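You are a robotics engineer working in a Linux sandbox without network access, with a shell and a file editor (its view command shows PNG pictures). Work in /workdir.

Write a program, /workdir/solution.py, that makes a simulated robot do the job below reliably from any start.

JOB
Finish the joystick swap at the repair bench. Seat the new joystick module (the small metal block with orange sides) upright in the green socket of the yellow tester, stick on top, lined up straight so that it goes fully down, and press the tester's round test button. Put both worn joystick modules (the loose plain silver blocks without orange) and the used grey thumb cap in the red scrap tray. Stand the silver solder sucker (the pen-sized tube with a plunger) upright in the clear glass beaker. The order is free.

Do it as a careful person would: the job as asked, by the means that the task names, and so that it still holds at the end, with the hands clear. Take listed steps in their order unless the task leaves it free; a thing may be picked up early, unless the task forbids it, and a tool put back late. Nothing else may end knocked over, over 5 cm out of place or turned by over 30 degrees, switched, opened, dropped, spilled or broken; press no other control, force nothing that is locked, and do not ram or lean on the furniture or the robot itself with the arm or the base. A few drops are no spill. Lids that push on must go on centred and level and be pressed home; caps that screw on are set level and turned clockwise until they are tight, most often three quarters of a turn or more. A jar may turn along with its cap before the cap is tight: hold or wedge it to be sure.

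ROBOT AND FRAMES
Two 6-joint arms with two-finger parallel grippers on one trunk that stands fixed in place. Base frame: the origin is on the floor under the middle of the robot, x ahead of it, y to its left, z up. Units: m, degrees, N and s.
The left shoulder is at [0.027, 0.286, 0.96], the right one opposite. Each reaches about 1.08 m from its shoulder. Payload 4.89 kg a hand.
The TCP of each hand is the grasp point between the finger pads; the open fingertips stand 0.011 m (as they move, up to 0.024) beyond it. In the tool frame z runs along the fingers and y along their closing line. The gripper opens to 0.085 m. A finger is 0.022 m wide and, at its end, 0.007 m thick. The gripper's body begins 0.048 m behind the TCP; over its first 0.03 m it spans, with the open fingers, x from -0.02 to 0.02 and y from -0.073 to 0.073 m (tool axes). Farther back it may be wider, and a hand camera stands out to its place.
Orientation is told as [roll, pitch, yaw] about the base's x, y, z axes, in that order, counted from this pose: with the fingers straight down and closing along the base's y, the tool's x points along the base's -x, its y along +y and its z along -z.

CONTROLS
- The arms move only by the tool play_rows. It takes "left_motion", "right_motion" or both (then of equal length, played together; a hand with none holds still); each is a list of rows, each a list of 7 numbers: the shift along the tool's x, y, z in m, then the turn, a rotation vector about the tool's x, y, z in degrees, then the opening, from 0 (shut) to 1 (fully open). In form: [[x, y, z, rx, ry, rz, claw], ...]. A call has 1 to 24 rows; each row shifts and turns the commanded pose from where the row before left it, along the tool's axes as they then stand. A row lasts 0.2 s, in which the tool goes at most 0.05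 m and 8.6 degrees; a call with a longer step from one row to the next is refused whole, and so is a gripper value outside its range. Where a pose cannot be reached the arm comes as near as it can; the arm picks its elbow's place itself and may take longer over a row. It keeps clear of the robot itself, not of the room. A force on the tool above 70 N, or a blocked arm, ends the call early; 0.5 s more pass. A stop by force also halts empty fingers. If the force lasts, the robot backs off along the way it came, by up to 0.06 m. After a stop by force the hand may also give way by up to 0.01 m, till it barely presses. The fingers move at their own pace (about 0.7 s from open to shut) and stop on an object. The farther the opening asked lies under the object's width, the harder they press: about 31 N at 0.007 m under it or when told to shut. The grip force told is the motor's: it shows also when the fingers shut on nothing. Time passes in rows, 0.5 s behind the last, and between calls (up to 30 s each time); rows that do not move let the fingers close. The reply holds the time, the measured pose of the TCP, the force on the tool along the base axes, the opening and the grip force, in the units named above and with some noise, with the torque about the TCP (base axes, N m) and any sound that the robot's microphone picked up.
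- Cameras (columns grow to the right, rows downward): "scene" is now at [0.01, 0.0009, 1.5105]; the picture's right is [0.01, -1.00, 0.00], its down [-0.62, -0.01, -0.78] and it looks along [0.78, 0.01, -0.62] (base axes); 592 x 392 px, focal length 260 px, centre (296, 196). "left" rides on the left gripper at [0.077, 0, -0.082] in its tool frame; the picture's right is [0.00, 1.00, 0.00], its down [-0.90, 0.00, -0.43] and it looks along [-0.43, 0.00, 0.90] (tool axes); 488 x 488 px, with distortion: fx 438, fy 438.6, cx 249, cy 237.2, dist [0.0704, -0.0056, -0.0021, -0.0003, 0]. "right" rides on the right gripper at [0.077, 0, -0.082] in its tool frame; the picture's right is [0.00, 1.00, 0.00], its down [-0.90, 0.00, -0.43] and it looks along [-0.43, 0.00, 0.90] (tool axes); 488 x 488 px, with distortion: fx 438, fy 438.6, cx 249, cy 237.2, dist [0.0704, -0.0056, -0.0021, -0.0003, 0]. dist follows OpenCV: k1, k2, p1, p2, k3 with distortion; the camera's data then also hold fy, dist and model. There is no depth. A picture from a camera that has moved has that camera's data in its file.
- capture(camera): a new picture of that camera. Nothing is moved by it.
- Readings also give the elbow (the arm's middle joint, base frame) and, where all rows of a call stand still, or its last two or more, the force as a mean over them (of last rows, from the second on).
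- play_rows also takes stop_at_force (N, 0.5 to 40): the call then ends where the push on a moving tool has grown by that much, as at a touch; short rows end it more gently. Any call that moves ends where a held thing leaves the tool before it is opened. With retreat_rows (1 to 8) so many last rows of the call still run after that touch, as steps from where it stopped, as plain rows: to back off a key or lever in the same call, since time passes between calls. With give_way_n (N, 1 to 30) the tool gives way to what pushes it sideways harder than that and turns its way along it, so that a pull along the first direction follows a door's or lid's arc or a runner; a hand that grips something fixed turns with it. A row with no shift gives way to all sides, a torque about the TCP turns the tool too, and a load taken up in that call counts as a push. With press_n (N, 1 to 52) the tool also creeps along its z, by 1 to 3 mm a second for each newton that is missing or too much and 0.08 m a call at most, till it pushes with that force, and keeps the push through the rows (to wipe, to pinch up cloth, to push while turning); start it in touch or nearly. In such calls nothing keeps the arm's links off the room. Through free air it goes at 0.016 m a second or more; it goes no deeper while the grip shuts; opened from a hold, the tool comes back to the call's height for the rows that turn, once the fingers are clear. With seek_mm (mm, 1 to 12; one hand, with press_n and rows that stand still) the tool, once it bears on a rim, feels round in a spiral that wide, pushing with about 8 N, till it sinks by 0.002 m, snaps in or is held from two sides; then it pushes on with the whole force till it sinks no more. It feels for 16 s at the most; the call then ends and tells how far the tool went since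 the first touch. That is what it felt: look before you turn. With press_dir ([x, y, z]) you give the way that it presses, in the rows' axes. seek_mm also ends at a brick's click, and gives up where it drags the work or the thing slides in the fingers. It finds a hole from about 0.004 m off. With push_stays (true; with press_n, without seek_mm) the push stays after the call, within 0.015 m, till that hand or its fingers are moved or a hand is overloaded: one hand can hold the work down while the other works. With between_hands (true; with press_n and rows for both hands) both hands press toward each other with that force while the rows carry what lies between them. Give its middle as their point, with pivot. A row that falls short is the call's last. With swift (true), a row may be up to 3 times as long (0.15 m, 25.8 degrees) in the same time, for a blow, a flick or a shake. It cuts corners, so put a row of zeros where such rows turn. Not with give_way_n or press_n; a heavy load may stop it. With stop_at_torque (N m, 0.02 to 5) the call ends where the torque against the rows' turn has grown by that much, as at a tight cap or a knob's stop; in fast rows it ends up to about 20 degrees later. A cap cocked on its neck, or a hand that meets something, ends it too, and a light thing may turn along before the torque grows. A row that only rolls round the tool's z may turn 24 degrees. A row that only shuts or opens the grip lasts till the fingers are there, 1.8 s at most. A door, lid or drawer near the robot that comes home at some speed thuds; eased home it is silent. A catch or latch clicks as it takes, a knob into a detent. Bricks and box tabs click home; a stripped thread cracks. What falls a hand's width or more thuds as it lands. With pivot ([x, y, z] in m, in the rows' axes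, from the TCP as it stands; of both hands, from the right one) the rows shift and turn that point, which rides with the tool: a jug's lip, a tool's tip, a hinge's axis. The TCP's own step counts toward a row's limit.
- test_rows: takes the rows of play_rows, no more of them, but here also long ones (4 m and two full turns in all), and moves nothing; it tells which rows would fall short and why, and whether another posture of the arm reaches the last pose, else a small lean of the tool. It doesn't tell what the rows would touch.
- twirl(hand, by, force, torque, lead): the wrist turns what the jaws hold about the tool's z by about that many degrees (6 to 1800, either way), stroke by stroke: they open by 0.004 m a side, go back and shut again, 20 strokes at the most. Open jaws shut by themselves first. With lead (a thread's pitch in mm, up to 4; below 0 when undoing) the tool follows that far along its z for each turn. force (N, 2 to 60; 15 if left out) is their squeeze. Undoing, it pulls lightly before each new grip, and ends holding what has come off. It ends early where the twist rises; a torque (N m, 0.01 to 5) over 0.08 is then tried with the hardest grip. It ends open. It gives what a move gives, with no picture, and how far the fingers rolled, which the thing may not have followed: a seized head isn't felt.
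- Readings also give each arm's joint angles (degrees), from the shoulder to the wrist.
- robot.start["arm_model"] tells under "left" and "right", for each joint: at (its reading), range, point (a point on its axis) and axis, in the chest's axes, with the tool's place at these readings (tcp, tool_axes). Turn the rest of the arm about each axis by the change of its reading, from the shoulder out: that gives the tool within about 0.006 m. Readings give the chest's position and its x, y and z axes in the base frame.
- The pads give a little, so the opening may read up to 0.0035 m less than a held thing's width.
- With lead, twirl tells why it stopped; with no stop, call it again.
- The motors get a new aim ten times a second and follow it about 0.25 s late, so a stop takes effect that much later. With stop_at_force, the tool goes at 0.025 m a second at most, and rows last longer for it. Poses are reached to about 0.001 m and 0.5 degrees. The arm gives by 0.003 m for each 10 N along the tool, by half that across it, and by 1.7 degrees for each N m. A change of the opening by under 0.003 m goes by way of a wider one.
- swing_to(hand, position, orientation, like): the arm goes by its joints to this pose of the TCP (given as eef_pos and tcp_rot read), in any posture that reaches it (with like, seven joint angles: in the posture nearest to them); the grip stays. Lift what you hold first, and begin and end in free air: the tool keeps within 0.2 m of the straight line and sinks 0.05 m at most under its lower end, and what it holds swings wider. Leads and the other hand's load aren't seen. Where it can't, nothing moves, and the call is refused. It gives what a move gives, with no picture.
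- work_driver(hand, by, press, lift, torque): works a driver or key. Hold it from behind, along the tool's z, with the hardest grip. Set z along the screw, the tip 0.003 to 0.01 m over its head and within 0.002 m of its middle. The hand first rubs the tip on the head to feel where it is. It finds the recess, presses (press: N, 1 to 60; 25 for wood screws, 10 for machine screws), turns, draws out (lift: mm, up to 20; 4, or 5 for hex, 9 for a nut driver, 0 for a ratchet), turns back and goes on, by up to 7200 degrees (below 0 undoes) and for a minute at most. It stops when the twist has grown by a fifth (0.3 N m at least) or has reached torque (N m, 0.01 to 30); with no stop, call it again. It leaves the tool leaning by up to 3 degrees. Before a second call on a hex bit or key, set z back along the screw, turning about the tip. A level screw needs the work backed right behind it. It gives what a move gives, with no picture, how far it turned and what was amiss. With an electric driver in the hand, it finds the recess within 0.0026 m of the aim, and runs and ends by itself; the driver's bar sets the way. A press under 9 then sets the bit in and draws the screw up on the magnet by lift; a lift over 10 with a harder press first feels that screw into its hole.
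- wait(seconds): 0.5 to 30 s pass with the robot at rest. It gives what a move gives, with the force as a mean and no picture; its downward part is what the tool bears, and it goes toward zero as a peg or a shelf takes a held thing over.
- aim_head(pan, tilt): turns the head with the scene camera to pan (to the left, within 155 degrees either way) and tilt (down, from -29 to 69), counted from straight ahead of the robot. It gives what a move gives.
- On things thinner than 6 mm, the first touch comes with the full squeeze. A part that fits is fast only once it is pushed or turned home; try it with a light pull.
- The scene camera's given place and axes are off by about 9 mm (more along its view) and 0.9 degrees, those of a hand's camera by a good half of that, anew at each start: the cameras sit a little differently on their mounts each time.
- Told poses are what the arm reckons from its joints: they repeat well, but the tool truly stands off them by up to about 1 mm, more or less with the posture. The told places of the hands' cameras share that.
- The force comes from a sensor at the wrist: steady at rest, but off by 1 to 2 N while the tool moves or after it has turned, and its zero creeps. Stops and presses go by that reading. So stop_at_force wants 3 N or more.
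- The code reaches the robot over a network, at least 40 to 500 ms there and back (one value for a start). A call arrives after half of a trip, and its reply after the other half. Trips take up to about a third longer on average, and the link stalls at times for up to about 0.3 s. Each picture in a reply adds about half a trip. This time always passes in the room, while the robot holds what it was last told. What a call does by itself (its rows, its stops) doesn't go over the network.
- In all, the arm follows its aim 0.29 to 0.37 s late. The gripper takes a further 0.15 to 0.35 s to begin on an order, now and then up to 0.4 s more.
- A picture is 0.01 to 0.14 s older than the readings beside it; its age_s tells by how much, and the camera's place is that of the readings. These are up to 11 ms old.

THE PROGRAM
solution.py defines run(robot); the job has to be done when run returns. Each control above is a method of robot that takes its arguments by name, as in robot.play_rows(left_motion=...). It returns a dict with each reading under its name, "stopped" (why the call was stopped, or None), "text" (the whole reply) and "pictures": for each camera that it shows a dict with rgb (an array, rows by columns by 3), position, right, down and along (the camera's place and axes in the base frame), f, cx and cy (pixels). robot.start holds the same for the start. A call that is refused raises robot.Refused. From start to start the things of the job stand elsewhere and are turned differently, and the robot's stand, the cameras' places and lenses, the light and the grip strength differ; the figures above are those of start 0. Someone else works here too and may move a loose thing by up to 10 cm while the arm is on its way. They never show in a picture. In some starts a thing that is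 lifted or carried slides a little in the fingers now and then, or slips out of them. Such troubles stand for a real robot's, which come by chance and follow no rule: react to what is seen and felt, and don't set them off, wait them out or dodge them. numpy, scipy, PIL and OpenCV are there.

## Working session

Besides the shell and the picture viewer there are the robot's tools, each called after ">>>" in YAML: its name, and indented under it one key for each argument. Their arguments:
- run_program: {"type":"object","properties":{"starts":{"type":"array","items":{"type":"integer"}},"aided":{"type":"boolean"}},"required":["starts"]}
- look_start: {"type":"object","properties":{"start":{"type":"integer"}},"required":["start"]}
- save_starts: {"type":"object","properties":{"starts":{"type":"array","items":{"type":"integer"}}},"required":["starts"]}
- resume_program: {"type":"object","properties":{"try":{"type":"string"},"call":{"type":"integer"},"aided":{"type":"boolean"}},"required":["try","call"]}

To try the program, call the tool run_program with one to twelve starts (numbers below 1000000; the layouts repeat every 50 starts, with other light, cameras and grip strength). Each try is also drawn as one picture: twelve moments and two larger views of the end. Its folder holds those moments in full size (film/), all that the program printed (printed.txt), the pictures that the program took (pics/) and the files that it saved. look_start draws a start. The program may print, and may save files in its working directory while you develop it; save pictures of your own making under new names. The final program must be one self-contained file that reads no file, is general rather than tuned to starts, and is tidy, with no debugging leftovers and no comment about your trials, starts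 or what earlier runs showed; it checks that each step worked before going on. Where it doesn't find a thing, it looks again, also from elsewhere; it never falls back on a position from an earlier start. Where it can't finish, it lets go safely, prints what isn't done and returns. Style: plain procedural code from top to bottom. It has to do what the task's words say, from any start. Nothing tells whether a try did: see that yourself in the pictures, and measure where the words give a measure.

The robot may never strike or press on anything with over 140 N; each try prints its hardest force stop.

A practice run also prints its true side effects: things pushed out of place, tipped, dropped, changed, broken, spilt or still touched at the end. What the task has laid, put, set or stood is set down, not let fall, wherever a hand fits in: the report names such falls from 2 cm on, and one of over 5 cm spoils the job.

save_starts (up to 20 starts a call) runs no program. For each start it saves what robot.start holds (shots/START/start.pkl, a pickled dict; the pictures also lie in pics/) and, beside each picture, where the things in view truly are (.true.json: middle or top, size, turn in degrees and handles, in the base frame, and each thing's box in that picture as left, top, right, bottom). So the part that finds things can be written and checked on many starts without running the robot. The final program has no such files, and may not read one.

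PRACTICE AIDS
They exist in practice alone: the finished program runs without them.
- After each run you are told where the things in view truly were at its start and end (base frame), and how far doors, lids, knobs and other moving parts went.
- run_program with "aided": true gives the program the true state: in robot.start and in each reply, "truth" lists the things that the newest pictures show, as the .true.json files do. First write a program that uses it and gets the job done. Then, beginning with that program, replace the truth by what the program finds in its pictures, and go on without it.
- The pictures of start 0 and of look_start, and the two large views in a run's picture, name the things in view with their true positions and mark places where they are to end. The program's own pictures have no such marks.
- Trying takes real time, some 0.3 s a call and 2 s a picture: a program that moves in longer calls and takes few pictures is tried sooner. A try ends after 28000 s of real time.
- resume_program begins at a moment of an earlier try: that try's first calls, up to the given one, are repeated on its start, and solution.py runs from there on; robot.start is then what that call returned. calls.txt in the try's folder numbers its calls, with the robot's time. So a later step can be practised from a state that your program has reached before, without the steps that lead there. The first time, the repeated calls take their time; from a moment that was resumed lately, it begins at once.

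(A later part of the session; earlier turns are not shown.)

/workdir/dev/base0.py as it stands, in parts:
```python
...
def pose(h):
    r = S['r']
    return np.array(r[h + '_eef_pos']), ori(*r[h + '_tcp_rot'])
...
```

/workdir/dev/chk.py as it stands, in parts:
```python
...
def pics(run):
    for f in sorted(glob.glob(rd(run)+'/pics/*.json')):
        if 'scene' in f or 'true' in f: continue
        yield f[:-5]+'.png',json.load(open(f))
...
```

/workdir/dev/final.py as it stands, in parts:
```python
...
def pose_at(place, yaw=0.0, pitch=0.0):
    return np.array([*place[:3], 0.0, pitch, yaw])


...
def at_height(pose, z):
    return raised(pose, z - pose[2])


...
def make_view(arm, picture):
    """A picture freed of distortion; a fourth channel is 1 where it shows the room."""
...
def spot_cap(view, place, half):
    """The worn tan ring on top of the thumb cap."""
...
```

View /workdir/dev/v.png

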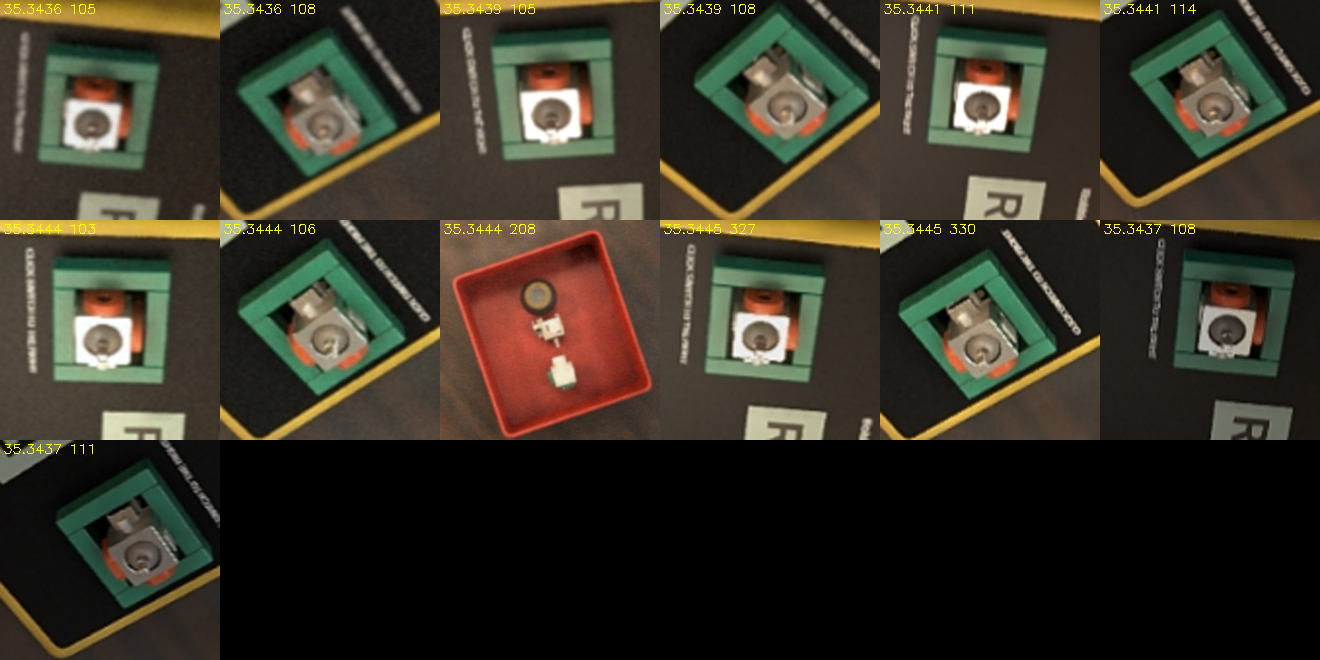

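View /workdir/runs/035_start3445/film.png

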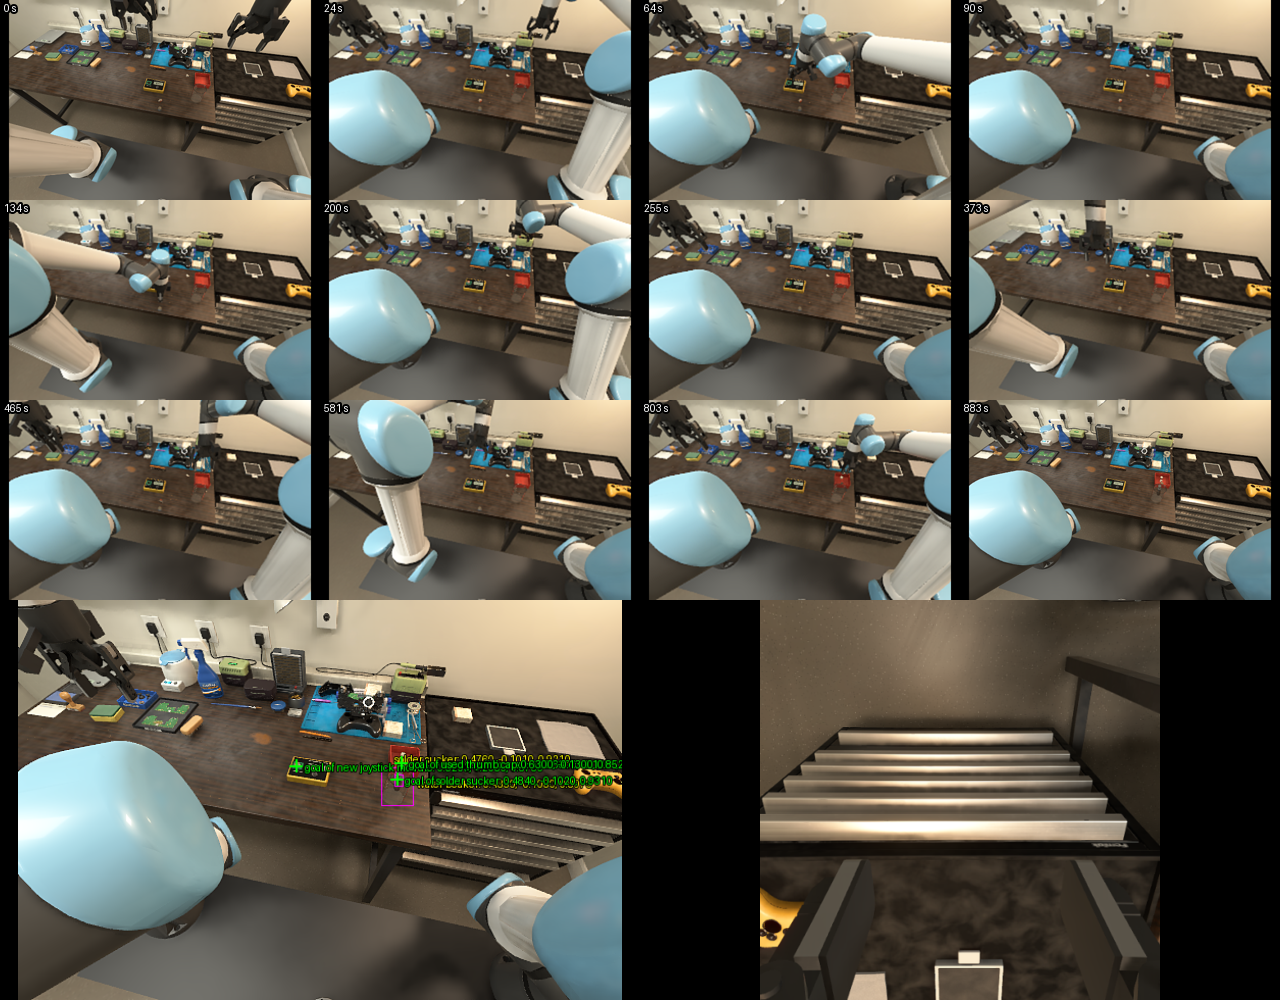

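```bash
cd /workdir/dev; cat > q18.py <<'E'
from off import *
import json, chk
def views(run):
    for f,c in chk.pics(run):
        c['rgb']=cv2.imread(f)[...,::-1].copy()
        yield f.split('/')[-1][:-4], c, make_view(SimpleNamespace(mount=np.zeros(6), width=0.085, pose=np.array([5., 5, 5, 0, 0, 0])), c)
for run in sys.argv[1:]:
    o=[]
    for n,c,v in views(run):
        a=np.array(c['along']); p=np.array(c['position'])
        if a[2]>-0.99 or p[2]<1.1: continue
        f=next(spot_cap(v,pose_at(at_height(p,0.85)),0.15))
        if f.score>1.1: o.append('%s(%.3f %.3f)'%(n[:3],*f.pose[:2]))
    print(run,*o)
E
python3 q18.py 35.3435 35.3441 35.3445 34.2333 | cut -c1-1500; ls /workdir/runs/035_start3440/pics | grep png | tr '\n' ' ' | cut -c1-900
```

```text
35.3435 010(0.332 0.019) 061(0.334 0.019) 072(0.333 0.019) 125(0.334 0.019) 127(0.333 0.018) 129(0.334 0.017) 132(0.334 0.019) 134(0.334 0.018) 136(0.334 0.018) 152(0.388 0.016) 154(0.388 0.015) 157(0.387 0.015) 159(0.387 0.015) 161(0.388 0.016) 163(0.387 0.015) 165(0.388 0.015) 182(0.530 -0.126) 215(0.531 -0.127) 224(0.530 -0.126) 228(0.530 -0.127) 230(0.530 -0.128) 232(0.530 -0.127) 234(0.530 -0.128) 236(0.530 -0.128) 252(0.530 -0.127)
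35.3441 012(0.515 0.025) 017(0.514 0.025) 045(0.517 0.022) 076(0.513 0.028) 079(0.514 0.028) 081(0.514 0.029) 083(0.514 0.027) 086(0.514 0.028) 108(0.513 0.029) 118(0.513 0.028) 128(0.514 0.023) 132(0.513 0.027) 134(0.513 0.027) 136(0.513 0.028) 138(0.513 0.027) 141(0.515 0.028) 163(0.445 0.094) 165(0.443 0.093) 168(0.442 0.093) 170(0.442 0.094) 172(0.442 0.092) 174(0.444 0.094) 193(0.572 -0.195) 222(0.571 -0.194) 255(0.572 -0.194)
35.3445 003(0.359 0.101) 012(0.360 0.105) 028(0.360 0.101) 074(0.358 0.100) 077(0.358 0.101) 079(0.358 0.101) 081(0.357 0.100) 083(0.357 0.102) 118(0.358 0.101) 139(0.360 0.100) 176(0.358 0.101) 211(0.359 0.102) 218(0.360 0.105) 239(0.360 0.102) 264(0.358 0.101) 266(0.358 0.101) 268(0.358 0.101) 270(0.357 0.100) 272(0.358 0.101) 291(0.357 0.101) 293(0.358 0.101) 295(0.358 0.100) 297(0.358 0.101) 299(0.358 0.100) 301(0.358 0.101) 346(0.357 0.101) 348(0.357 0.101) 350(0.357 0.101) 352(0.356 0.101) 354(0.358 0.101) 371(0.405 0.119) 373(0.406 0.119) 375(0.406 0.119) 377(0.405 0.119) 379(0.406 0.118) 382(0.406 0.119) 398(0.602 -0.128) 400(0.607 -0.130) 425(0.601 -0.128) 427(0.608 -0.131) 431(0.598 -0.131) 433(0.598 -0.131) 435(0.597 -0.129) 437(0.597 -0.132) 439(0.599 -0.131) 454(0.601 -0.128) 456(0.608 -0.131)
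34.2333 003(0.380 0.140) 012(0.371 0.129) 028(0.381 0.137) 044(0.376 0.132) 064(0.381 0.136) 097(0.381 0.137) 104(0.381 0.137) 135(0.377 0.143) 165(0.380 0.134) 187(0.379 0.135) 201(0.380 0.139) 209(0.369 0.129) 234(0.380 0.136) 329(0.382 0.136) 337(0.382 0.136) 350(0.379 0.135) 352(0.379 0.135) 354(0.379 0.135) 356(0.379 0.135) 358(0.380 0.135) 378(0.391 0.081) 380(0.391 0.081) 382(0.391 0.081) 384(0.391 0.081) 386(0.391 0.080) 388(0.392 0.080) 404(0.641 -0.183) 432(0.642 -0.183) 438(0.644 -0.175) 442(0.644 -0.177) 461(0.642 -0.182)
000_left.png 000_right.png 000_scene.png 003_left.png 006_left.png 008_left.png 010_left.png 014_right.png 018_left.png 022_right.png 024_right.png 028_left.png 030_left.png 033_left.png 036_left.png 038_left.png 041_left.png 045_right.png 047_right.png 050_right.png 052_right.png 055_right.png 058_right.png 060_right.png 064_left.png 068_right.png 071_right.png 073_right.png 075_right.png 077_right.png 080_right.png 084_right.png 094_right.png 107_left.png 109_left.png 114_left.png 117_right.png 120_right.png 122_right.png 124_right.png 126_right.png 128_right.png 132_right.png 141_right.png 145_right.png 156_left.png 158_left.png 161_left.png 165_left.png 175_right.png 179_left.png 181_left.png 183_left.png 185_left.png 187_left.png 197_right.png 204_right.png 206_right.png 208_right.png 210_right.png 213_right.png 215_right.png 217_right.png 226_right.png 233_right.png 236_right.png 2
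```

>>> run_program:
  starts: [4547,4548,4549,4550,4551,4552,4553,4554,4555,4556,4557,4576]

```text
start 4547: the program ran to its end; ended at 412 s after 208 calls; force stops 0; side effects: none; picture: runs/036_start4547/film.png
truly, at the start (base frame, m): new joystick module middle [0.419, -0.02, 0.861], turned 83.0 degrees; tester socket top [0.57, 0.158, 0.878], turned -90.0 degrees; drift tester test button middle [0.548, 0.098, 0.88], slid to -0.0 (shut 0.0, open 0.002); worn joystick module middle [0.912, -0.149, 0.866], turned -114.0 degrees; scrap tray top [0.517, -0.214, 0.852], turned 92.0 degrees; used thumb cap middle [0.619, -0.08, 0.859], turned 40.0 degrees; solder sucker middle [0.858, -0.183, 0.865], turned -82.0 degrees; water beaker middle [0.532, -0.092, 0.897], turned 122.0 degrees; scrap tray middle [0.517, -0.214, 0.867], turned 92.0 degrees; stick drift tester middle [0.57, 0.12, 0.867], turned -90.0 degrees; solder sucker plunger middle [0.748, -0.199, 0.865], slid to -0.0 (shut 0.0, open 0.036); tweezers middle [0.741, 0.132, 0.853], turned -90.0 degrees; solder sucker release button middle [0.803, -0.191, 0.876], slid to -0.0 (shut 0.0, open 0.002)
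truly, at the end (base frame, m): tester socket top [0.57, 0.158, 0.878], turned -90.0 degrees; worn joystick module middle [0.516, -0.185, 0.863], turned -89.0 degrees; scrap tray top [0.517, -0.214, 0.852], turned 92.0 degrees; worn joystick module middle [0.516, -0.211, 0.859], turned 2.0 degrees; used thumb cap middle [0.518, -0.24, 0.861], turned 100.0 degrees; solder sucker middle [0.524, -0.086, 0.921], turned -107.0 degrees; water beaker middle [0.532, -0.091, 0.897], turned 122.0 degrees
truly, parts that move: drift tester test button slides from 0 (shut) to 2 (open) mm: -0 at the start, -0 to 1.4 on the way, -0 at the end; solder sucker plunger slides from 0 (shut) to 36 (open) mm: -0 at the start, -0 to -0 on the way, -0 at the end; solder sucker release button slides from 0 (shut) to 2 (open) mm: -0 at the start, -0 to -0 on the way, -0 at the end; tweezers leg turns from 0 (shut) to 4 (open) degrees: -0 at the start, -0 to -0 on the way, -0 at the end; holder cradle turns from 0 (shut) to 40 (open) degrees: -0 at the start, -0 to -0 on the way, -0 at the end; long jaw clamp screw turns from 0 (shut) to 720 (open) degrees: 1.3 at the start, 1.3 to 1.3 on the way, 1.3 at the end; forceps arm turns from 0 (shut) to 32 (open) degrees: 0 at the start, 0 to 0 on the way, 0 at the end; short jaw clamp screw turns from 0 (shut) to 63 (open) degrees: 1.5 at the start, 1.5 to 1.5 on the way, 1.5 at the end
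The job is done.

start 4548: the program ran to its end; ended at 421 s after 204 calls; force stops 0; side effects: none; picture: runs/036_start4548/film.png
truly, at the start (base frame, m): new joystick module middle [0.391, 0.039, 0.861], turned -68.0 degrees; tester socket top [0.52, 0.158, 0.878], turned -90.0 degrees; drift tester test button middle [0.498, 0.098, 0.88], slid to -0.0 (shut 0.0, open 0.002); worn joystick module middle [0.862, -0.149, 0.866], turned -114.0 degrees; scrap tray top [0.594, -0.214, 0.852], turned -97.0 degrees; worn joystick module middle [0.668, -0.082, 0.857], turned -90.0 degrees; used thumb cap middle [0.383, 0.131, 0.859], turned 1.0 degrees; solder sucker middle [0.808, -0.183, 0.865], turned -82.0 degrees; water beaker middle [0.404, -0.082, 0.897], turned 109.0 degrees; stick drift tester middle [0.52, 0.12, 0.867], turned -90.0 degrees; scrap tray middle [0.594, -0.214, 0.867], turned -97.0 degrees; tweezers middle [0.691, 0.132, 0.853], turned -90.0 degrees; tweezers leg middle [0.696, 0.13, 0.853], turned to -0.0 degrees (shut 0.0, open 4.0); pry tool middle [0.716, 0.145, 0.852], turned -94.0 degrees
truly, at the end (base frame, m): new joystick module middle [0.52, 0.159, 0.889], turned -90.0 degrees; tester socket top [0.52, 0.158, 0.878], turned -90.0 degrees; worn joystick module middle [0.597, -0.186, 0.863], turned -97.0 degrees; scrap tray top [0.594, -0.214, 0.852], turned -97.0 degrees; worn joystick module middle [0.595, -0.213, 0.859], turned -6.0 degrees; used thumb cap middle [0.592, -0.242, 0.861], turned 41.0 degrees; solder sucker middle [0.396, -0.08, 0.921], turned -118.0 degrees; water beaker middle [0.404, -0.082, 0.897], turned 109.0 degrees; board brush middle [0.645, 0.6, 0.867], turned -10.0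 degrees
truly, parts that move: drift tester test button slides from 0 (shut) to 2 (open) mm: -0 at the start, -0 to 1.3 on the way, -0 at the end; tweezers leg turns from 0 (shut) to 4 (open) degrees: -0 at the start, -0 to -0 on the way, -0 at the end; long holder jaw slides from 0 (shut) to 8 (open) mm: 0 at the start, 0 to 0 on the way, 0 at the end; long jaw clamp screw turns from 0 (shut) to 720 (open) degrees: 1.3 at the start, 1.3 to 1.3 on the way, 1.3 at the end; solder sucker plunger slides from 0 (shut) to 36 (open) mm: -0 at the start, -0 to -0 on the way, -0 at the end; holder cradle turns from 0 (shut) to 40 (open) degrees: -0 at the start, -0 to -0 on the way, -0 at the end; forceps arm turns from 0 (shut) to 32 (open) degrees: 0 at the start, 0 to 0 on the way, 0 at the end; short jaw clamp screw turns from 0 (shut) to 63 (open) degrees: 1.5 at the start, 1.5 to 1.5 on the way, 1.5 at the end
The job is done.

start 4549: the program ran to its end; ended at 465 s after 226 calls; force stops 0; side effects: none; picture: runs/036_start4549/film.png
truly, at the start (base frame, m): new joystick module middle [0.552, 0.274, 0.861], turned -11.0 degrees; tester socket top [0.52, 0.208, 0.878], turned -90.0 degrees; drift tester test button middle [0.498, 0.148, 0.88], slid to -0.0 (shut 0.0, open 0.002); worn joystick module middle [0.862, -0.099, 0.866], turned -114.0 degrees; scrap tray top [0.616, -0.132, 0.852], turned 121.0 degrees; worn joystick module middle [0.668, -0.032, 0.857], turned -90.0 degrees; used thumb cap middle [0.373, 0.004, 0.859], turned -177.0 degrees; solder sucker middle [0.808, -0.133, 0.865], turned -82.0 degrees; water beaker middle [0.533, 0.046, 0.897], turned 13.0 degrees; scrap tray middle [0.616, -0.132, 0.867], turned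 121.0 degrees; stick drift tester middle [0.52, 0.17, 0.867], turned -90.0 degrees; solder sucker plunger middle [0.698, -0.149, 0.865], slid to -0.0 (shut 0.0, open 0.036)
truly, at the end (base frame, m): new joystick module middle [0.518, 0.209, 0.889], turned -90.0 degrees; tester socket top [0.518, 0.209, 0.878], turned -90.0 degrees; drift tester test button middle [0.496, 0.149, 0.88], slid to -0.0 (shut 0.0, open 0.002); worn joystick module middle [0.604, -0.108, 0.863], turned 121.0 degrees; scrap tray top [0.616, -0.132, 0.852], turned 121.0 degrees; worn joystick module middle [0.617, -0.132, 0.859], turned 121.0 degrees; used thumb cap middle [0.63, -0.154, 0.861], turned 80.0 degrees; solder sucker middle [0.531, 0.052, 0.922], turned -123.0 degrees; water beaker middle [0.534, 0.045, 0.897], turned 13.0 degrees
truly, parts that move: drift tester test button slides from 0 (shut) to 2 (open) mm: -0 at the start, -0 to 1.3 on the way, -0 at the end; solder sucker plunger slides from 0 (shut) to 36 (open) mm: -0 at the start, -0 to -0 on the way, -0 at the end; tweezers leg turns from 0 (shut) to 4 (open) degrees: -0 at the start, -0 to -0 on the way, -0 at the end; long holder jaw slides from 0 (shut) to 8 (open) mm: 0 at the start, 0 to 0 on the way, 0 at the end; holder cradle turns from 0 (shut) to 40 (open) degrees: -0 at the start, -0 to -0 on the way, -0 at the end; long jaw clamp screw turns from 0 (shut) to 720 (open) degrees: 1.3 at the start, 1.3 to 1.3 on the way, 1.3 at the end; solder sucker release button slides from 0 (shut) to 2 (open) mm: -0 at the start, -0 to -0 on the way, -0 at the end; short jaw clamp screw turns from 0 (shut) to 63 (open) degrees: 1.5 at the start, 1.5 to 1.5 on the way, 1.5 at the end
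The job is done.

start 4550: the program ran to its end; ended at 418 s after 211 calls; force stops 0; side effects: none; picture: runs/036_start4550/film.png
truly, at the start (base frame, m): new joystick module middle [0.496, 0.07, 0.861], turned 137.0 degrees; tester socket top [0.57, 0.158, 0.878], turned -90.0 degrees; drift tester test button middle [0.548, 0.098, 0.88], slid to -0.0 (shut 0.0, open 0.002); worn joystick module middle [0.912, -0.149, 0.866], turned -114.0 degrees; scrap tray top [0.5, -0.095, 0.852], turned 85.0 degrees; worn joystick module middle [0.718, -0.082, 0.857], turned -90.0 degrees; used thumb cap middle [0.64, -0.065, 0.859], turned 18.0 degrees; solder sucker middle [0.858, -0.183, 0.865], turned -82.0 degrees; water beaker middle [0.428, -0.209, 0.897], turned -10.0 degrees; stick drift tester middle [0.57, 0.12, 0.867], turned -90.0 degrees; solder sucker plunger middle [0.748, -0.199, 0.865], slid to -0.0 (shut 0.0, open 0.036); scrap tray middle [0.5, -0.095, 0.867], turned 85.0 degrees; tweezers middle [0.741, 0.132, 0.853], turned -90.0 degrees; solder sucker release button middle [0.803, -0.191, 0.876], slid to -0.0 (shut 0.0, open 0.002); tweezers leg middle [0.746, 0.13, 0.853], turned to -0.0 degrees (shut 0.0, open 4.0); pry tool middle [0.766, 0.145, 0.852], turned -94.0 degrees
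truly, at the end (base frame, m): tester socket top [0.57, 0.158, 0.878], turned -90.0 degrees; worn joystick module middle [0.502, -0.068, 0.863], turned -95.0 degrees; scrap tray top [0.5, -0.095, 0.852], turned 85.0 degrees; worn joystick module middle [0.5, -0.094, 0.859], turned -6.0 degrees; used thumb cap middle [0.498, -0.121, 0.861], turned 87.0 degrees; solder sucker middle [0.422, -0.208, 0.921], turned -120.0 degrees; water beaker middle [0.429, -0.209, 0.897], turned -9.0 degrees; solder sucker plunger middle [0.376, -0.179, 1.019], slid to -0.0 (shut 0.0, open 0.036); solder sucker release button middle [0.408, -0.199, 0.975], slid to -0.0 (shut 0.0, open 0.002)
truly, parts that move: drift tester test button slides from 0 (shut) to 2 (open) mm: -0 at the start, -0 to 1.4 on the way, -0 at the end; solder sucker plunger slides from 0 (shut) to 36 (open) mm: -0 at the start, -0 to -0 on the way, -0 at the end; solder sucker release button slides from 0 (shut) to 2 (open) mm: -0 at the start, -0 to -0 on the way, -0 at the end; tweezers leg turns from 0 (shut) to 4 (open) degrees: -0 at the start, -0 to -0 on the way, -0 at the end; long jaw clamp screw turns from 0 (shut) to 720 (open) degrees: 1.3 at the start, 1.3 to 1.3 on the way, 1.3 at the end; holder cradle turns from 0 (shut) to 40 (open) degrees: -0 at the start, -0 to -0 on the way, -0 at the end; forceps arm turns from 0 (shut) to 32 (open) degrees: 0 at the start, 0 to 0 on the way, 0 at the end; short jaw clamp screw turns from 0 (shut) to 63 (open) degrees: 1.5 at the start, 1.5 to 1.5 on the way, 1.5 at the end
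The job is done.

start 4551: the program ran to its end; ended at 450 s after 205 calls; force stops 0; side effects: none; picture: runs/036_start4551/film.png
truly, at the start (base frame, m): new joystick module middle [0.607, 0.051, 0.861], turned -96.0 degrees; tester socket top [0.52, 0.158, 0.878], turned -90.0 degrees; drift tester test button middle [0.498, 0.098, 0.88], slid to -0.0 (shut 0.0, open 0.002); worn joystick module middle [0.862, -0.149, 0.866], turned -114.0 degrees; scrap tray top [0.571, -0.144, 0.852], turned -15.0 degrees; worn joystick module middle [0.668, -0.082, 0.857], turned -90.0 degrees; used thumb cap middle [0.444, 0.168, 0.859], turned -163.0 degrees; solder sucker middle [0.808, -0.183, 0.865], turned -82.0 degrees; water beaker middle [0.396, -0.017, 0.897], turned -150.0 degrees; scrap tray middle [0.571, -0.144, 0.867], turned -15.0 degrees; solder sucker plunger middle [0.698, -0.199, 0.865], slid to -0.0 (shut 0.0, open 0.036); solder sucker release button middle [0.753, -0.191, 0.876], slid to -0.0 (shut 0.0, open 0.002); stick drift tester middle [0.52, 0.12, 0.867], turned -90.0 degrees; joystick carton middle [0.786, -0.137, 0.866], turned -92.0 degrees; ring forceps middle [0.811, -0.212, 0.857], turned -90.0 degrees; forceps arm middle [0.799, -0.231, 0.857], turned to 0.0 degrees (shut 0.0, open 32.0)
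truly, at the end (base frame, m): new joystick module middle [0.52, 0.158, 0.889], turned -90.0 degrees; tester socket top [0.52, 0.158, 0.878], turned -90.0 degrees; drift tester test button middle [0.498, 0.098, 0.88], slid to -0.0 (shut 0.0, open 0.002); worn joystick module middle [0.545, -0.136, 0.863], turned 164.0 degrees; scrap tray top [0.571, -0.144, 0.852], turned -15.0 degrees; worn joystick module middle [0.572, -0.144, 0.859], turned -106.0 degrees; used thumb cap middle [0.597, -0.15, 0.861], turned -178.0 degrees; solder sucker middle [0.386, -0.018, 0.921], turned -104.0 degrees; water beaker middle [0.396, -0.017, 0.897], turned -150.0 degrees; board brush middle [0.645, 0.6, 0.867], turned -10.0 degrees
truly, parts that move: drift tester test button slides from 0 (shut) to 2 (open) mm: -0 at the start, -0 to 1.4 on the way, -0 at the end; solder sucker plunger slides from 0 (shut) to 36 (open) mm: -0 at the start, -0 to -0 on the way, -0 at the end; solder sucker release button slides from 0 (shut) to 2 (open) mm: -0 at the start, -0 to -0 on the way, -0 at the end; forceps arm turns from 0 (shut) to 32 (open) degrees: 0 at the start, 0 to 0 on the way, 0 at the end; tweezers leg turns from 0 (shut) to 4 (open) degrees: -0 at the start, -0 to -0 on the way, -0 at the end; holder cradle turns from 0 (shut) to 40 (open) degrees: -0 at the start, -0 to -0 on the way, -0 at the end; long jaw clamp screw turns from 0 (shut) to 720 (open) degrees: 1.3 at the start, 1.3 to 1.3 on the way, 1.3 at the end; long holder jaw slides from 0 (shut) to 8 (open) mm: 0 at the start, 0 to 0 on the way, 0 at the end
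The job is done.

start 4552: the program ran to its end; ended at 487 s after 232 calls; force stops 0; side effects: none; picture: runs/036_start4552/film.png
truly, at the start (base frame, m): new joystick module middle [0.372, 0.021, 0.861], turned -43.0 degrees; tester socket top [0.52, 0.158, 0.878], turned -90.0 degrees; drift tester test button middle [0.498, 0.098, 0.88], slid to -0.0 (shut 0.0, open 0.002); worn joystick module middle [0.862, -0.149, 0.866], turned -114.0 degrees; scrap tray top [0.622, -0.177, 0.852], turned 161.0 degrees; worn joystick module middle [0.668, -0.082, 0.857], turned -90.0 degrees; used thumb cap middle [0.378, 0.189, 0.859], turned 152.0 degrees; solder sucker middle [0.808, -0.183, 0.865], turned -82.0 degrees; water beaker middle [0.455, -0.167, 0.897], turned -99.0 degrees; stick drift tester middle [0.52, 0.12, 0.867], turned -90.0 degrees; tweezers middle [0.691, 0.132, 0.853], turned -90.0 degrees; tweezers leg middle [0.696, 0.13, 0.853], turned to -0.0 degrees (shut 0.0, open 4.0); pry tool middle [0.716, 0.145, 0.852], turned -94.0 degrees; scrap tray middle [0.622, -0.177, 0.867], turned 161.0 degrees; solder sucker plunger middle [0.698, -0.199, 0.865], slid to -0.0 (shut 0.0, open 0.036); screw tray middle [0.824, 0.252, 0.854], turned -90.0 degrees
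truly, at the end (base frame, m): new joystick module middle [0.52, 0.158, 0.889], turned -90.0 degrees; tester socket top [0.52, 0.158, 0.878], turned -90.0 degrees; worn joystick module middle [0.597, -0.169, 0.863], turned 161.0 degrees; scrap tray top [0.622, -0.177, 0.852], turned 161.0 degrees; worn joystick module middle [0.623, -0.178, 0.859], turned 161.0 degrees; used thumb cap middle [0.649, -0.186, 0.861], turned 88.0 degrees; solder sucker middle [0.45, -0.164, 0.921], turned -114.0 degrees; water beaker middle [0.456, -0.168, 0.897], turned -98.0 degrees; solder sucker plunger middle [0.404, -0.136, 1.02], slid to -0.0 (shut 0.0, open 0.036); solder sucker release button middle [0.436, -0.154, 0.976], slid to -0.0 (shut 0.0, open 0.002); board brush middle [0.645, 0.6, 0.867], turned -10.0 degrees
truly, parts that move: drift tester test button slides from 0 (shut) to 2 (open) mm: -0 at the start, -0 to 1.3 on the way, -0 at the end; tweezers leg turns from 0 (shut) to 4 (open) degrees: -0 at the start, -0 to -0 on the way, -0 at the end; solder sucker plunger slides from 0 (shut) to 36 (open) mm: -0 at the start, -0 to -0 on the way, -0 at the end; holder cradle turns from 0 (shut) to 40 (open) degrees: -0 at the start, -0 to -0 on the way, -0 at the end; long jaw clamp screw turns from 0 (shut) to 720 (open) degrees: 1.3 at the start, 1.3 to 1.3 on the way, 1.3 at the end; long holder jaw slides from 0 (shut) to 8 (open) mm: 0 at the start, 0 to 0 on the way, 0 at the end; solder sucker release button slides from 0 (shut) to 2 (open) mm: -0 at the start, -0 to -0 on the way, -0 at the end; forceps arm turns from 0 (shut) to 32 (open) degrees: 0 at the start, 0 to 0 on the way, 0 at the end
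Trouble: the fingers did not get hold of the thumb cap
Trouble: nothing new lies in the tray
The job is done.

start 4553: the program ran to its end; ended at 461 s after 213 calls; force stops 0; side effects: none; picture: runs/036_start4553/film.png
truly, at the start (base frame, m): new joystick module middle [0.31, -0.011, 0.861], turned -37.0 degrees; tester socket top [0.47, 0.108, 0.878], turned -90.0 degrees; drift tester test button middle [0.448, 0.048, 0.88], slid to -0.0 (shut 0.0, open 0.002); worn joystick module middle [0.812, -0.199, 0.866], turned -114.0 degrees; scrap tray top [0.519, -0.174, 0.852], turned 160.0 degrees; worn joystick module middle [0.618, -0.132, 0.857], turned -90.0 degrees; used thumb cap middle [0.345, 0.138, 0.859], turned -102.0 degrees; solder sucker middle [0.758, -0.233, 0.865], turned -82.0 degrees; water beaker middle [0.352, -0.104, 0.897], turned 32.0 degrees; stick drift tester middle [0.47, 0.07, 0.867], turned -90.0 degrees; scrap tray middle [0.519, -0.174, 0.867], turned 160.0 degrees; solder sucker plunger middle [0.648, -0.249, 0.865], slid to -0.0 (shut 0.0, open 0.036); solder sucker release button middle [0.703, -0.241, 0.876], slid to -0.0 (shut 0.0, open 0.002); tweezers middle [0.641, 0.082, 0.853], turned -90.0 degrees; tweezers leg middle [0.646, 0.08, 0.853], turned to -0.0 degrees (shut 0.0, open 4.0); pry tool middle [0.666, 0.095, 0.852], turned -94.0 degrees
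truly, at the end (base frame, m): new joystick module middle [0.469, 0.109, 0.889], turned -89.0 degrees; tester socket top [0.469, 0.109, 0.878], turned -90.0 degrees; worn joystick module middle [0.494, -0.164, 0.863], turned 161.0 degrees; scrap tray top [0.519, -0.174, 0.852], turned 160.0 degrees; worn joystick module middle [0.52, -0.174, 0.859], turned -109.0 degrees; used thumb cap middle [0.546, -0.183, 0.861], turned -163.0 degrees; solder sucker middle [0.347, -0.103, 0.922], turned -103.0 degrees; water beaker middle [0.353, -0.104, 0.897], turned 32.0 degrees; board brush middle [0.595, 0.55, 0.867], turned -10.0 degrees
truly, parts that move: drift tester test button slides from 0 (shut) to 2 (open) mm: -0 at the start, -0 to 1.4 on the way, -0 at the end; solder sucker plunger slides from 0 (shut) to 36 (open) mm: -0 at the start, -0 to -0 on the way, -0 at the end; solder sucker release button slides from 0 (shut) to 2 (open) mm: -0 at the start, -0 to -0 on the way, -0 at the end; tweezers leg turns from 0 (shut) to 4 (open) degrees: -0 at the start, -0 to -0 on the way, -0 at the end; long jaw clamp screw turns from 0 (shut) to 720 (open) degrees: 1.3 at the start, 1.3 to 1.3 on the way, 1.3 at the end; long holder jaw slides from 0 (shut) to 8 (open) mm: 0 at the start, 0 to 0 on the way, 0 at the end; forceps arm turns from 0 (shut) to 32 (open) degrees: 0 at the start, 0 to 0 on the way, 0 at the end; holder cradle turns from 0 (shut) to 40 (open) degrees: -0 at the start, -0 to -0 on the way, -0 at the end
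The job is done.

start 4554: the program ran to its end; ended at 439 s after 207 calls; force stops 0; side effects: none; picture: runs/036_start4554/film.png
truly, at the start (base frame, m): new joystick module middle [0.518, 0.013, 0.861], turned 171.0 degrees; tester socket top [0.52, 0.158, 0.878], turned -90.0 degrees; drift tester test button middle [0.498, 0.098, 0.88], slid to -0.0 (shut 0.0, open 0.002); worn joystick module middle [0.862, -0.149, 0.866], turned -114.0 degrees; scrap tray top [0.583, -0.218, 0.852], turned 20.0 degrees; worn joystick module middle [0.668, -0.082, 0.857], turned -90.0 degrees; used thumb cap middle [0.434, -0.016, 0.859], turned -18.0 degrees; solder sucker middle [0.808, -0.183, 0.865], turned -82.0 degrees; water beaker middle [0.452, -0.225, 0.897], turned 166.0 degrees; stick drift tester middle [0.52, 0.12, 0.867], turned -90.0 degrees; scrap tray middle [0.583, -0.218, 0.867], turned 20.0 degrees; tweezers middle [0.691, 0.132, 0.853], turned -90.0 degrees; tweezers leg middle [0.696, 0.13, 0.853], turned to -0.0 degrees (shut 0.0, open 4.0); pry tool middle [0.716, 0.145, 0.852], turned -94.0 degrees
truly, at the end (base frame, m): new joystick module middle [0.52, 0.157, 0.889], turned -90.0 degrees; tester socket top [0.52, 0.158, 0.878], turned -90.0 degrees; worn joystick module middle [0.61, -0.208, 0.863], turned -159.0 degrees; scrap tray top [0.583, -0.218, 0.852], turned 20.0 degrees; worn joystick module middle [0.585, -0.218, 0.859], turned -69.0 degrees; used thumb cap middle [0.559, -0.228, 0.861], turned -27.0 degrees; solder sucker middle [0.446, -0.218, 0.921], turned -119.0 degrees; water beaker middle [0.452, -0.225, 0.897], turned 166.0 degrees; solder sucker plunger middle [0.402, -0.188, 1.02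], slid to -0.0 (shut 0.0, open 0.036); solder sucker release button middle [0.433, -0.207, 0.976], slid to -0.0 (shut 0.0, open 0.002); board brush middle [0.645, 0.6, 0.867], turned -10.0 degrees
truly, parts that move: drift tester test button slides from 0 (shut) to 2 (open) mm: -0 at the start, -0 to 1.4 on the way, -0 at the end; tweezers leg turns from 0 (shut) to 4 (open) degrees: -0 at the start, -0 to -0 on the way, -0 at the end; holder cradle turns from 0 (shut) to 40 (open) degrees: -0 at the start, -0 to -0 on the way, -0 at the end; long jaw clamp screw turns from 0 (shut) to 720 (open) degrees: 1.3 at the start, 1.3 to 1.3 on the way, 1.3 at the end; long holder jaw slides from 0 (shut) to 8 (open) mm: 0 at the start, 0 to 0 on the way, 0 at the end; solder sucker plunger slides from 0 (shut) to 36 (open) mm: -0 at the start, -0 to -0 on the way, -0 at the end; forceps arm turns from 0 (shut) to 32 (open) degrees: 0 at the start, 0 to 0 on the way, 0 at the end; solder sucker release button slides from 0 (shut) to 2 (open) mm: -0 at the start, -0 to -0 on the way, -0 at the end
The job is done.

start 4555: the program ran to its end; ended at 575 s after 256 calls; force stops 0; side effects: none; picture: runs/036_start4555/film.png
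truly, at the start (base frame, m): new joystick module middle [0.427, -0.056, 0.861], turned -92.0 degrees; tester socket top [0.47, 0.158, 0.878], turned -90.0 degrees; drift tester test button middle [0.448, 0.098, 0.88], slid to -0.0 (shut 0.0, open 0.002); worn joystick module middle [0.812, -0.149, 0.866], turned -114.0 degrees; scrap tray top [0.563, -0.21, 0.852], turned 0.0 degrees; worn joystick module middle [0.618, -0.082, 0.857], turned -90.0 degrees; used thumb cap middle [0.37, -0.02, 0.859], turned 170.0 degrees; solder sucker middle [0.758, -0.183, 0.865], turned -82.0 degrees; water beaker middle [0.532, -0.036, 0.897], turned -177.0 degrees; scrap tray middle [0.563, -0.21, 0.867], turned 0.0 degrees; stick drift tester middle [0.47, 0.12, 0.867], turned -90.0 degrees; solder sucker plunger middle [0.648, -0.199, 0.865], slid to -0.0 (shut 0.0, open 0.036); solder sucker release button middle [0.703, -0.191, 0.876], slid to -0.0 (shut 0.0, open 0.002); tweezers middle [0.641, 0.132, 0.853], turned -90.0 degrees; tweezers leg middle [0.646, 0.13, 0.853], turned to -0.0 degrees (shut 0.0, open 4.0); ring forceps middle [0.761, -0.212, 0.857], turned -90.0 degrees
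truly, at the end (base frame, m): new joystick module middle [0.47, 0.157, 0.889], turned -90.0 degrees; tester socket top [0.47, 0.158, 0.878], turned -90.0 degrees; drift tester test button middle [0.448, 0.098, 0.88], slid to -0.0 (shut 0.0, open 0.002); worn joystick module middle [0.59, -0.21, 0.863], turned -180.0 degrees; scrap tray top [0.563, -0.21, 0.852], turned 0.0 degrees; worn joystick module middle [0.565, -0.21, 0.859], turned -91.0 degrees; used thumb cap middle [0.531, -0.201, 0.862], turned -69.0 degrees; solder sucker middle [0.523, -0.033, 0.921], turned -105.0 degrees; water beaker middle [0.532, -0.036, 0.897], turned -177.0 degrees; board brush middle [0.595, 0.6, 0.867], turned -10.0 degrees
truly, parts that move: drift tester test button slides from 0 (shut) to 2 (open) mm: -0 at the start, -0 to 1.3 on the way, -0 at the end; solder sucker plunger slides from 0 (shut) to 36 (open) mm: -0 at the start, -0 to -0 on the way, -0 at the end; solder sucker release button slides from 0 (shut) to 2 (open) mm: -0 at the start, -0 to -0 on the way, -0 at the end; tweezers leg turns from 0 (shut) to 4 (open) degrees: -0 at the start, -0 to -0 on the way, -0 at the end; long jaw clamp screw turns from 0 (shut) to 720 (open) degrees: 1.3 at the start, 1.3 to 1.3 on the way, 1.3 at the end; holder cradle turns from 0 (shut) to 40 (open) degrees: -0 at the start, -0 to -0 on the way, -0 at the end; long holder jaw slides from 0 (shut) to 8 (open) mm: 0 at the start, 0 to 0 on the way, 0 at the end; short jaw clamp screw turns from 0 (shut) to 63 (open) degrees: 1.5 at the start, 1.5 to 1.5 on the way, 1.5 at the end
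Trouble: the fingers did not get hold of the thumb cap
Trouble: nothing new lies in the tray
Trouble: the thumb cap left the fingers
Trouble: stopped in row 1 (right hand): the held thing left the tool; the commanded pose is now the measured one
The job is done.

start 4556: the program ran to its end; ended at 649 s after 336 calls; force stops 0; side effects: none; picture: runs/036_start4556/film.png
truly, at the start (base frame, m): new joystick module middle [0.634, 0.082, 0.861], turned -8.0 degrees; tester socket top [0.52, 0.208, 0.878], turned -90.0 degrees; drift tester test button middle [0.498, 0.148, 0.88], slid to -0.0 (shut 0.0, open 0.002); worn joystick module middle [0.862, -0.099, 0.866], turned -114.0 degrees; scrap tray top [0.561, -0.01, 0.852], turned 146.0 degrees; worn joystick module middle [0.668, -0.032, 0.857], turned -90.0 degrees; used thumb cap middle [0.419, 0.09, 0.859], turned 88.0 degrees; solder sucker middle [0.808, -0.133, 0.865], turned -82.0 degrees; water beaker middle [0.377, -0.157, 0.897], turned -22.0 degrees; stick drift tester middle [0.52, 0.17, 0.867], turned -90.0 degrees; tweezers middle [0.691, 0.182, 0.853], turned -90.0 degrees; tweezers leg middle [0.696, 0.18, 0.853], turned to -0.0 degrees (shut 0.0, open 4.0); pry tool middle [0.716, 0.195, 0.852], turned -94.0 degrees; scrap tray middle [0.561, -0.01, 0.867], turned 146.0 degrees; long jaw clamp screw middle [0.877, 0.138, 0.92], turned to 1.3 degrees (shut 0.0, open 720.0); controller chassis middle [0.833, 0.05, 0.928], turned -90.0 degrees
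truly, at the end (base frame, m): new joystick module middle [0.52, 0.208, 0.889], turned -90.0 degrees; tester socket top [0.52, 0.208, 0.878], turned -90.0 degrees; drift tester test button middle [0.498, 0.148, 0.88], slid to -0.0 (shut 0.0, open 0.002); worn joystick module middle [0.538, 0.005, 0.863], turned 147.0 degrees; scrap tray top [0.561, -0.01, 0.852], turned 146.0 degrees; worn joystick module middle [0.562, -0.01, 0.859], turned -123.0 degrees; used thumb cap middle [0.582, -0.024, 0.861], turned 9.0 degrees; solder sucker middle [0.37, -0.155, 0.92], turned -114.0 degrees; water beaker middle [0.377, -0.157, 0.897], turned -22.0 degrees; solder sucker plunger middle [0.319, -0.132, 1.017], slid to -0.0 (shut 0.0, open 0.036); solder sucker release button middle [0.354, -0.148, 0.974], slid to -0.0 (shut 0.0, open 0.002)
truly, parts that move: drift tester test button slides from 0 (shut) to 2 (open) mm: -0 at the start, -0 to 1.3 on the way, -0 at the end; tweezers leg turns from 0 (shut) to 4 (open) degrees: -0 at the start, -0 to -0 on the way, -0 at the end; long jaw clamp screw turns from 0 (shut) to 720 (open) degrees: 1.3 at the start, 1.3 to 1.3 on the way, 1.3 at the end; holder cradle turns from 0 (shut) to 40 (open) degrees: -0 at the start, -0 to -0 on the way, -0 at the end; long holder jaw slides from 0 (shut) to 8 (open) mm: 0 at the start, 0 to 0 on the way, 0 at the end; solder sucker plunger slides from 0 (shut) to 36 (open) mm: -0 at the start, -0 to -0 on the way, -0 at the end; solder sucker release button slides from 0 (shut) to 2 (open) mm: -0 at the start, -0 to -0 on the way, -0 at the end; short jaw clamp screw turns from 0 (shut) to 63 (open) degrees: 1.5 at the start, 1.5 to 1.5 on the way, 1.5 at the end
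Trouble: the new module left the fingers
Trouble: the module does not sit right in the socket
Trouble: the new module left the fingers
Trouble: the module does not sit right in the socket
The job is done.

start 4557: the program ran to its end; ended at 442 s after 209 calls; force stops 0; side effects: none; picture: runs/036_start4557/film.png
truly, at the start (base frame, m): new joystick module middle [0.502, -0.015, 0.861], turned -36.0 degrees; tester socket top [0.47, 0.208, 0.878], turned -90.0 degrees; drift tester test button middle [0.448, 0.148, 0.88], slid to -0.0 (shut 0.0, open 0.002); worn joystick module middle [0.812, -0.099, 0.866], turned -114.0 degrees; scrap tray top [0.578, -0.141, 0.852], turned 76.0 degrees; worn joystick module middle [0.618, -0.032, 0.857], turned -90.0 degrees; used thumb cap middle [0.401, 0.265, 0.859], turned -27.0 degrees; solder sucker middle [0.758, -0.133, 0.865], turned -82.0 degrees; water beaker middle [0.347, -0.061, 0.897], turned 37.0 degrees; scrap tray middle [0.578, -0.141, 0.867], turned 76.0 degrees; solder sucker plunger middle [0.648, -0.149, 0.865], slid to -0.0 (shut 0.0, open 0.036); solder sucker release button middle [0.703, -0.141, 0.876], slid to -0.0 (shut 0.0, open 0.002); stick drift tester middle [0.47, 0.17, 0.867], turned -90.0 degrees; joystick carton middle [0.736, -0.087, 0.866], turned -92.0 degrees; tweezers middle [0.641, 0.182, 0.853], turned -90.0 degrees; ring forceps middle [0.761, -0.162, 0.857], turned -90.0 degrees
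truly, at the end (base frame, m): new joystick module middle [0.47, 0.209, 0.889], turned -91.0 degrees; tester socket top [0.47, 0.208, 0.878], turned -90.0 degrees; drift tester test button middle [0.448, 0.148, 0.88], slid to -0.0 (shut 0.0, open 0.002); worn joystick module middle [0.586, -0.114, 0.863], turned -104.0 degrees; scrap tray top [0.578, -0.141, 0.852], turned 76.0 degrees; worn joystick module middle [0.578, -0.141, 0.859], turned -104.0 degrees; used thumb cap middle [0.571, -0.168, 0.861], turned -104.0 degrees; solder sucker middle [0.341, -0.057, 0.922], turned -98.0 degrees; water beaker middle [0.347, -0.061, 0.897], turned 37.0 degrees; board brush middle [0.595, 0.65, 0.867], turned -10.0 degrees
truly, parts that move: drift tester test button slides from 0 (shut) to 2 (open) mm: -0 at the start, -0 to 1.4 on the way, -0 at the end; solder sucker plunger slides from 0 (shut) to 36 (open) mm: -0 at the start, -0 to -0 on the way, -0 at the end; solder sucker release button slides from 0 (shut) to 2 (open) mm: -0 at the start, -0 to -0 on the way, -0 at the end; tweezers leg turns from 0 (shut) to 4 (open) degrees: -0 at the start, -0 to -0 on the way, -0 at the end; long holder jaw slides from 0 (shut) to 8 (open) mm: 0 at the start, 0 to 0 on the way, 0 at the end; holder cradle turns from 0 (shut) to 40 (open) degrees: -0 at the start, -0 to -0 on the way, -0 at the end; short holder jaw slides from 0 (shut) to 1 (open) mm: 0 at the start, 0 to 0 on the way, 0 at the end; short jaw clamp screw turns from 0 (shut) to 63 (open) degrees: 1.5 at the start, 1.5 to 1.5 on the way, 1.5 at the end
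The job is done.

start 4576: the program ran to its end; ended at 444 s after 220 calls; force stops 0; side effects: none; picture: runs/036_start4576/film.png
truly, at the start (base frame, m): new joystick module middle [0.555, 0.101, 0.861], turned 29.0 degrees; tester socket top [0.47, 0.108, 0.878], turned -90.0 degrees; drift tester test button middle [0.448, 0.048, 0.88], slid to -0.0 (shut 0.0, open 0.002); worn joystick module middle [0.812, -0.199, 0.866], turned -114.0 degrees; scrap tray top [0.528, -0.226, 0.852], turned 173.0 degrees; worn joystick module middle [0.618, -0.132, 0.857], turned -90.0 degrees; used thumb cap middle [0.382, -0.12, 0.859], turned -167.0 degrees; solder sucker middle [0.758, -0.233, 0.865], turned -82.0 degrees; water beaker middle [0.337, -0.262, 0.897], turned 80.0 degrees; scrap tray middle [0.528, -0.226, 0.867], turned 173.0 degrees; solder sucker plunger middle [0.648, -0.249, 0.865], slid to -0.0 (shut 0.0, open 0.036); solder sucker release button middle [0.703, -0.241, 0.876], slid to -0.0 (shut 0.0, open 0.002); stick drift tester middle [0.47, 0.07, 0.867], turned -90.0 degrees; ring forceps middle [0.761, -0.262, 0.857], turned -90.0 degrees; forceps arm middle [0.749, -0.281, 0.857], turned to 0.0 degrees (shut 0.0, open 32.0); joystick carton middle [0.736, -0.187, 0.866], turned -92.0 degrees
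truly, at the end (base frame, m): new joystick module middle [0.47, 0.108, 0.889], turned -90.0 degrees; tester socket top [0.47, 0.108, 0.878], turned -90.0 degrees; worn joystick module middle [0.499, -0.222, 0.863], turned 172.0 degrees; scrap tray top [0.527, -0.226, 0.852], turned 173.0 degrees; worn joystick module middle [0.527, -0.226, 0.859], turned -98.0 degrees; used thumb cap middle [0.555, -0.23, 0.861], turned 156.0 degrees; solder sucker middle [0.331, -0.257, 0.922], turned 118.0 degrees; water beaker middle [0.337, -0.262, 0.897], turned 80.0 degrees; solder sucker plunger middle [0.284, -0.232, 1.02], slid to -0.0 (shut 0.0, open 0.036); board brush middle [0.595, 0.55, 0.867], turned -10.0 degrees
truly, parts that move: drift tester test button slides from 0 (shut) to 2 (open) mm: -0 at the start, -0 to 1.4 on the way, -0 at the end; solder sucker plunger slides from 0 (shut) to 36 (open) mm: -0 at the start, -0 to -0 on the way, -0 at the end; solder sucker release button slides from 0 (shut) to 2 (open) mm: -0 at the start, -0 to -0 on the way, -0 at the end; forceps arm turns from 0 (shut) to 32 (open) degrees: 0 at the start, 0 to 0 on the way, 0 at the end; tweezers leg turns from 0 (shut) to 4 (open) degrees: -0 at the start, -0 to -0 on the way, -0 at the end; long jaw clamp screw turns from 0 (shut) to 720 (open) degrees: 1.3 at the start, 1.3 to 1.3 on the way, 1.3 at the end; long holder jaw slides from 0 (shut) to 8 (open) mm: 0 at the start, 0 to 0 on the way, 0 at the end; holder cradle turns from 0 (shut) to 40 (open) degrees: -0 at the start, -0 to -0 on the way, -0 at the end
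Trouble: the solder sucker left the fingers
The job is done.
```

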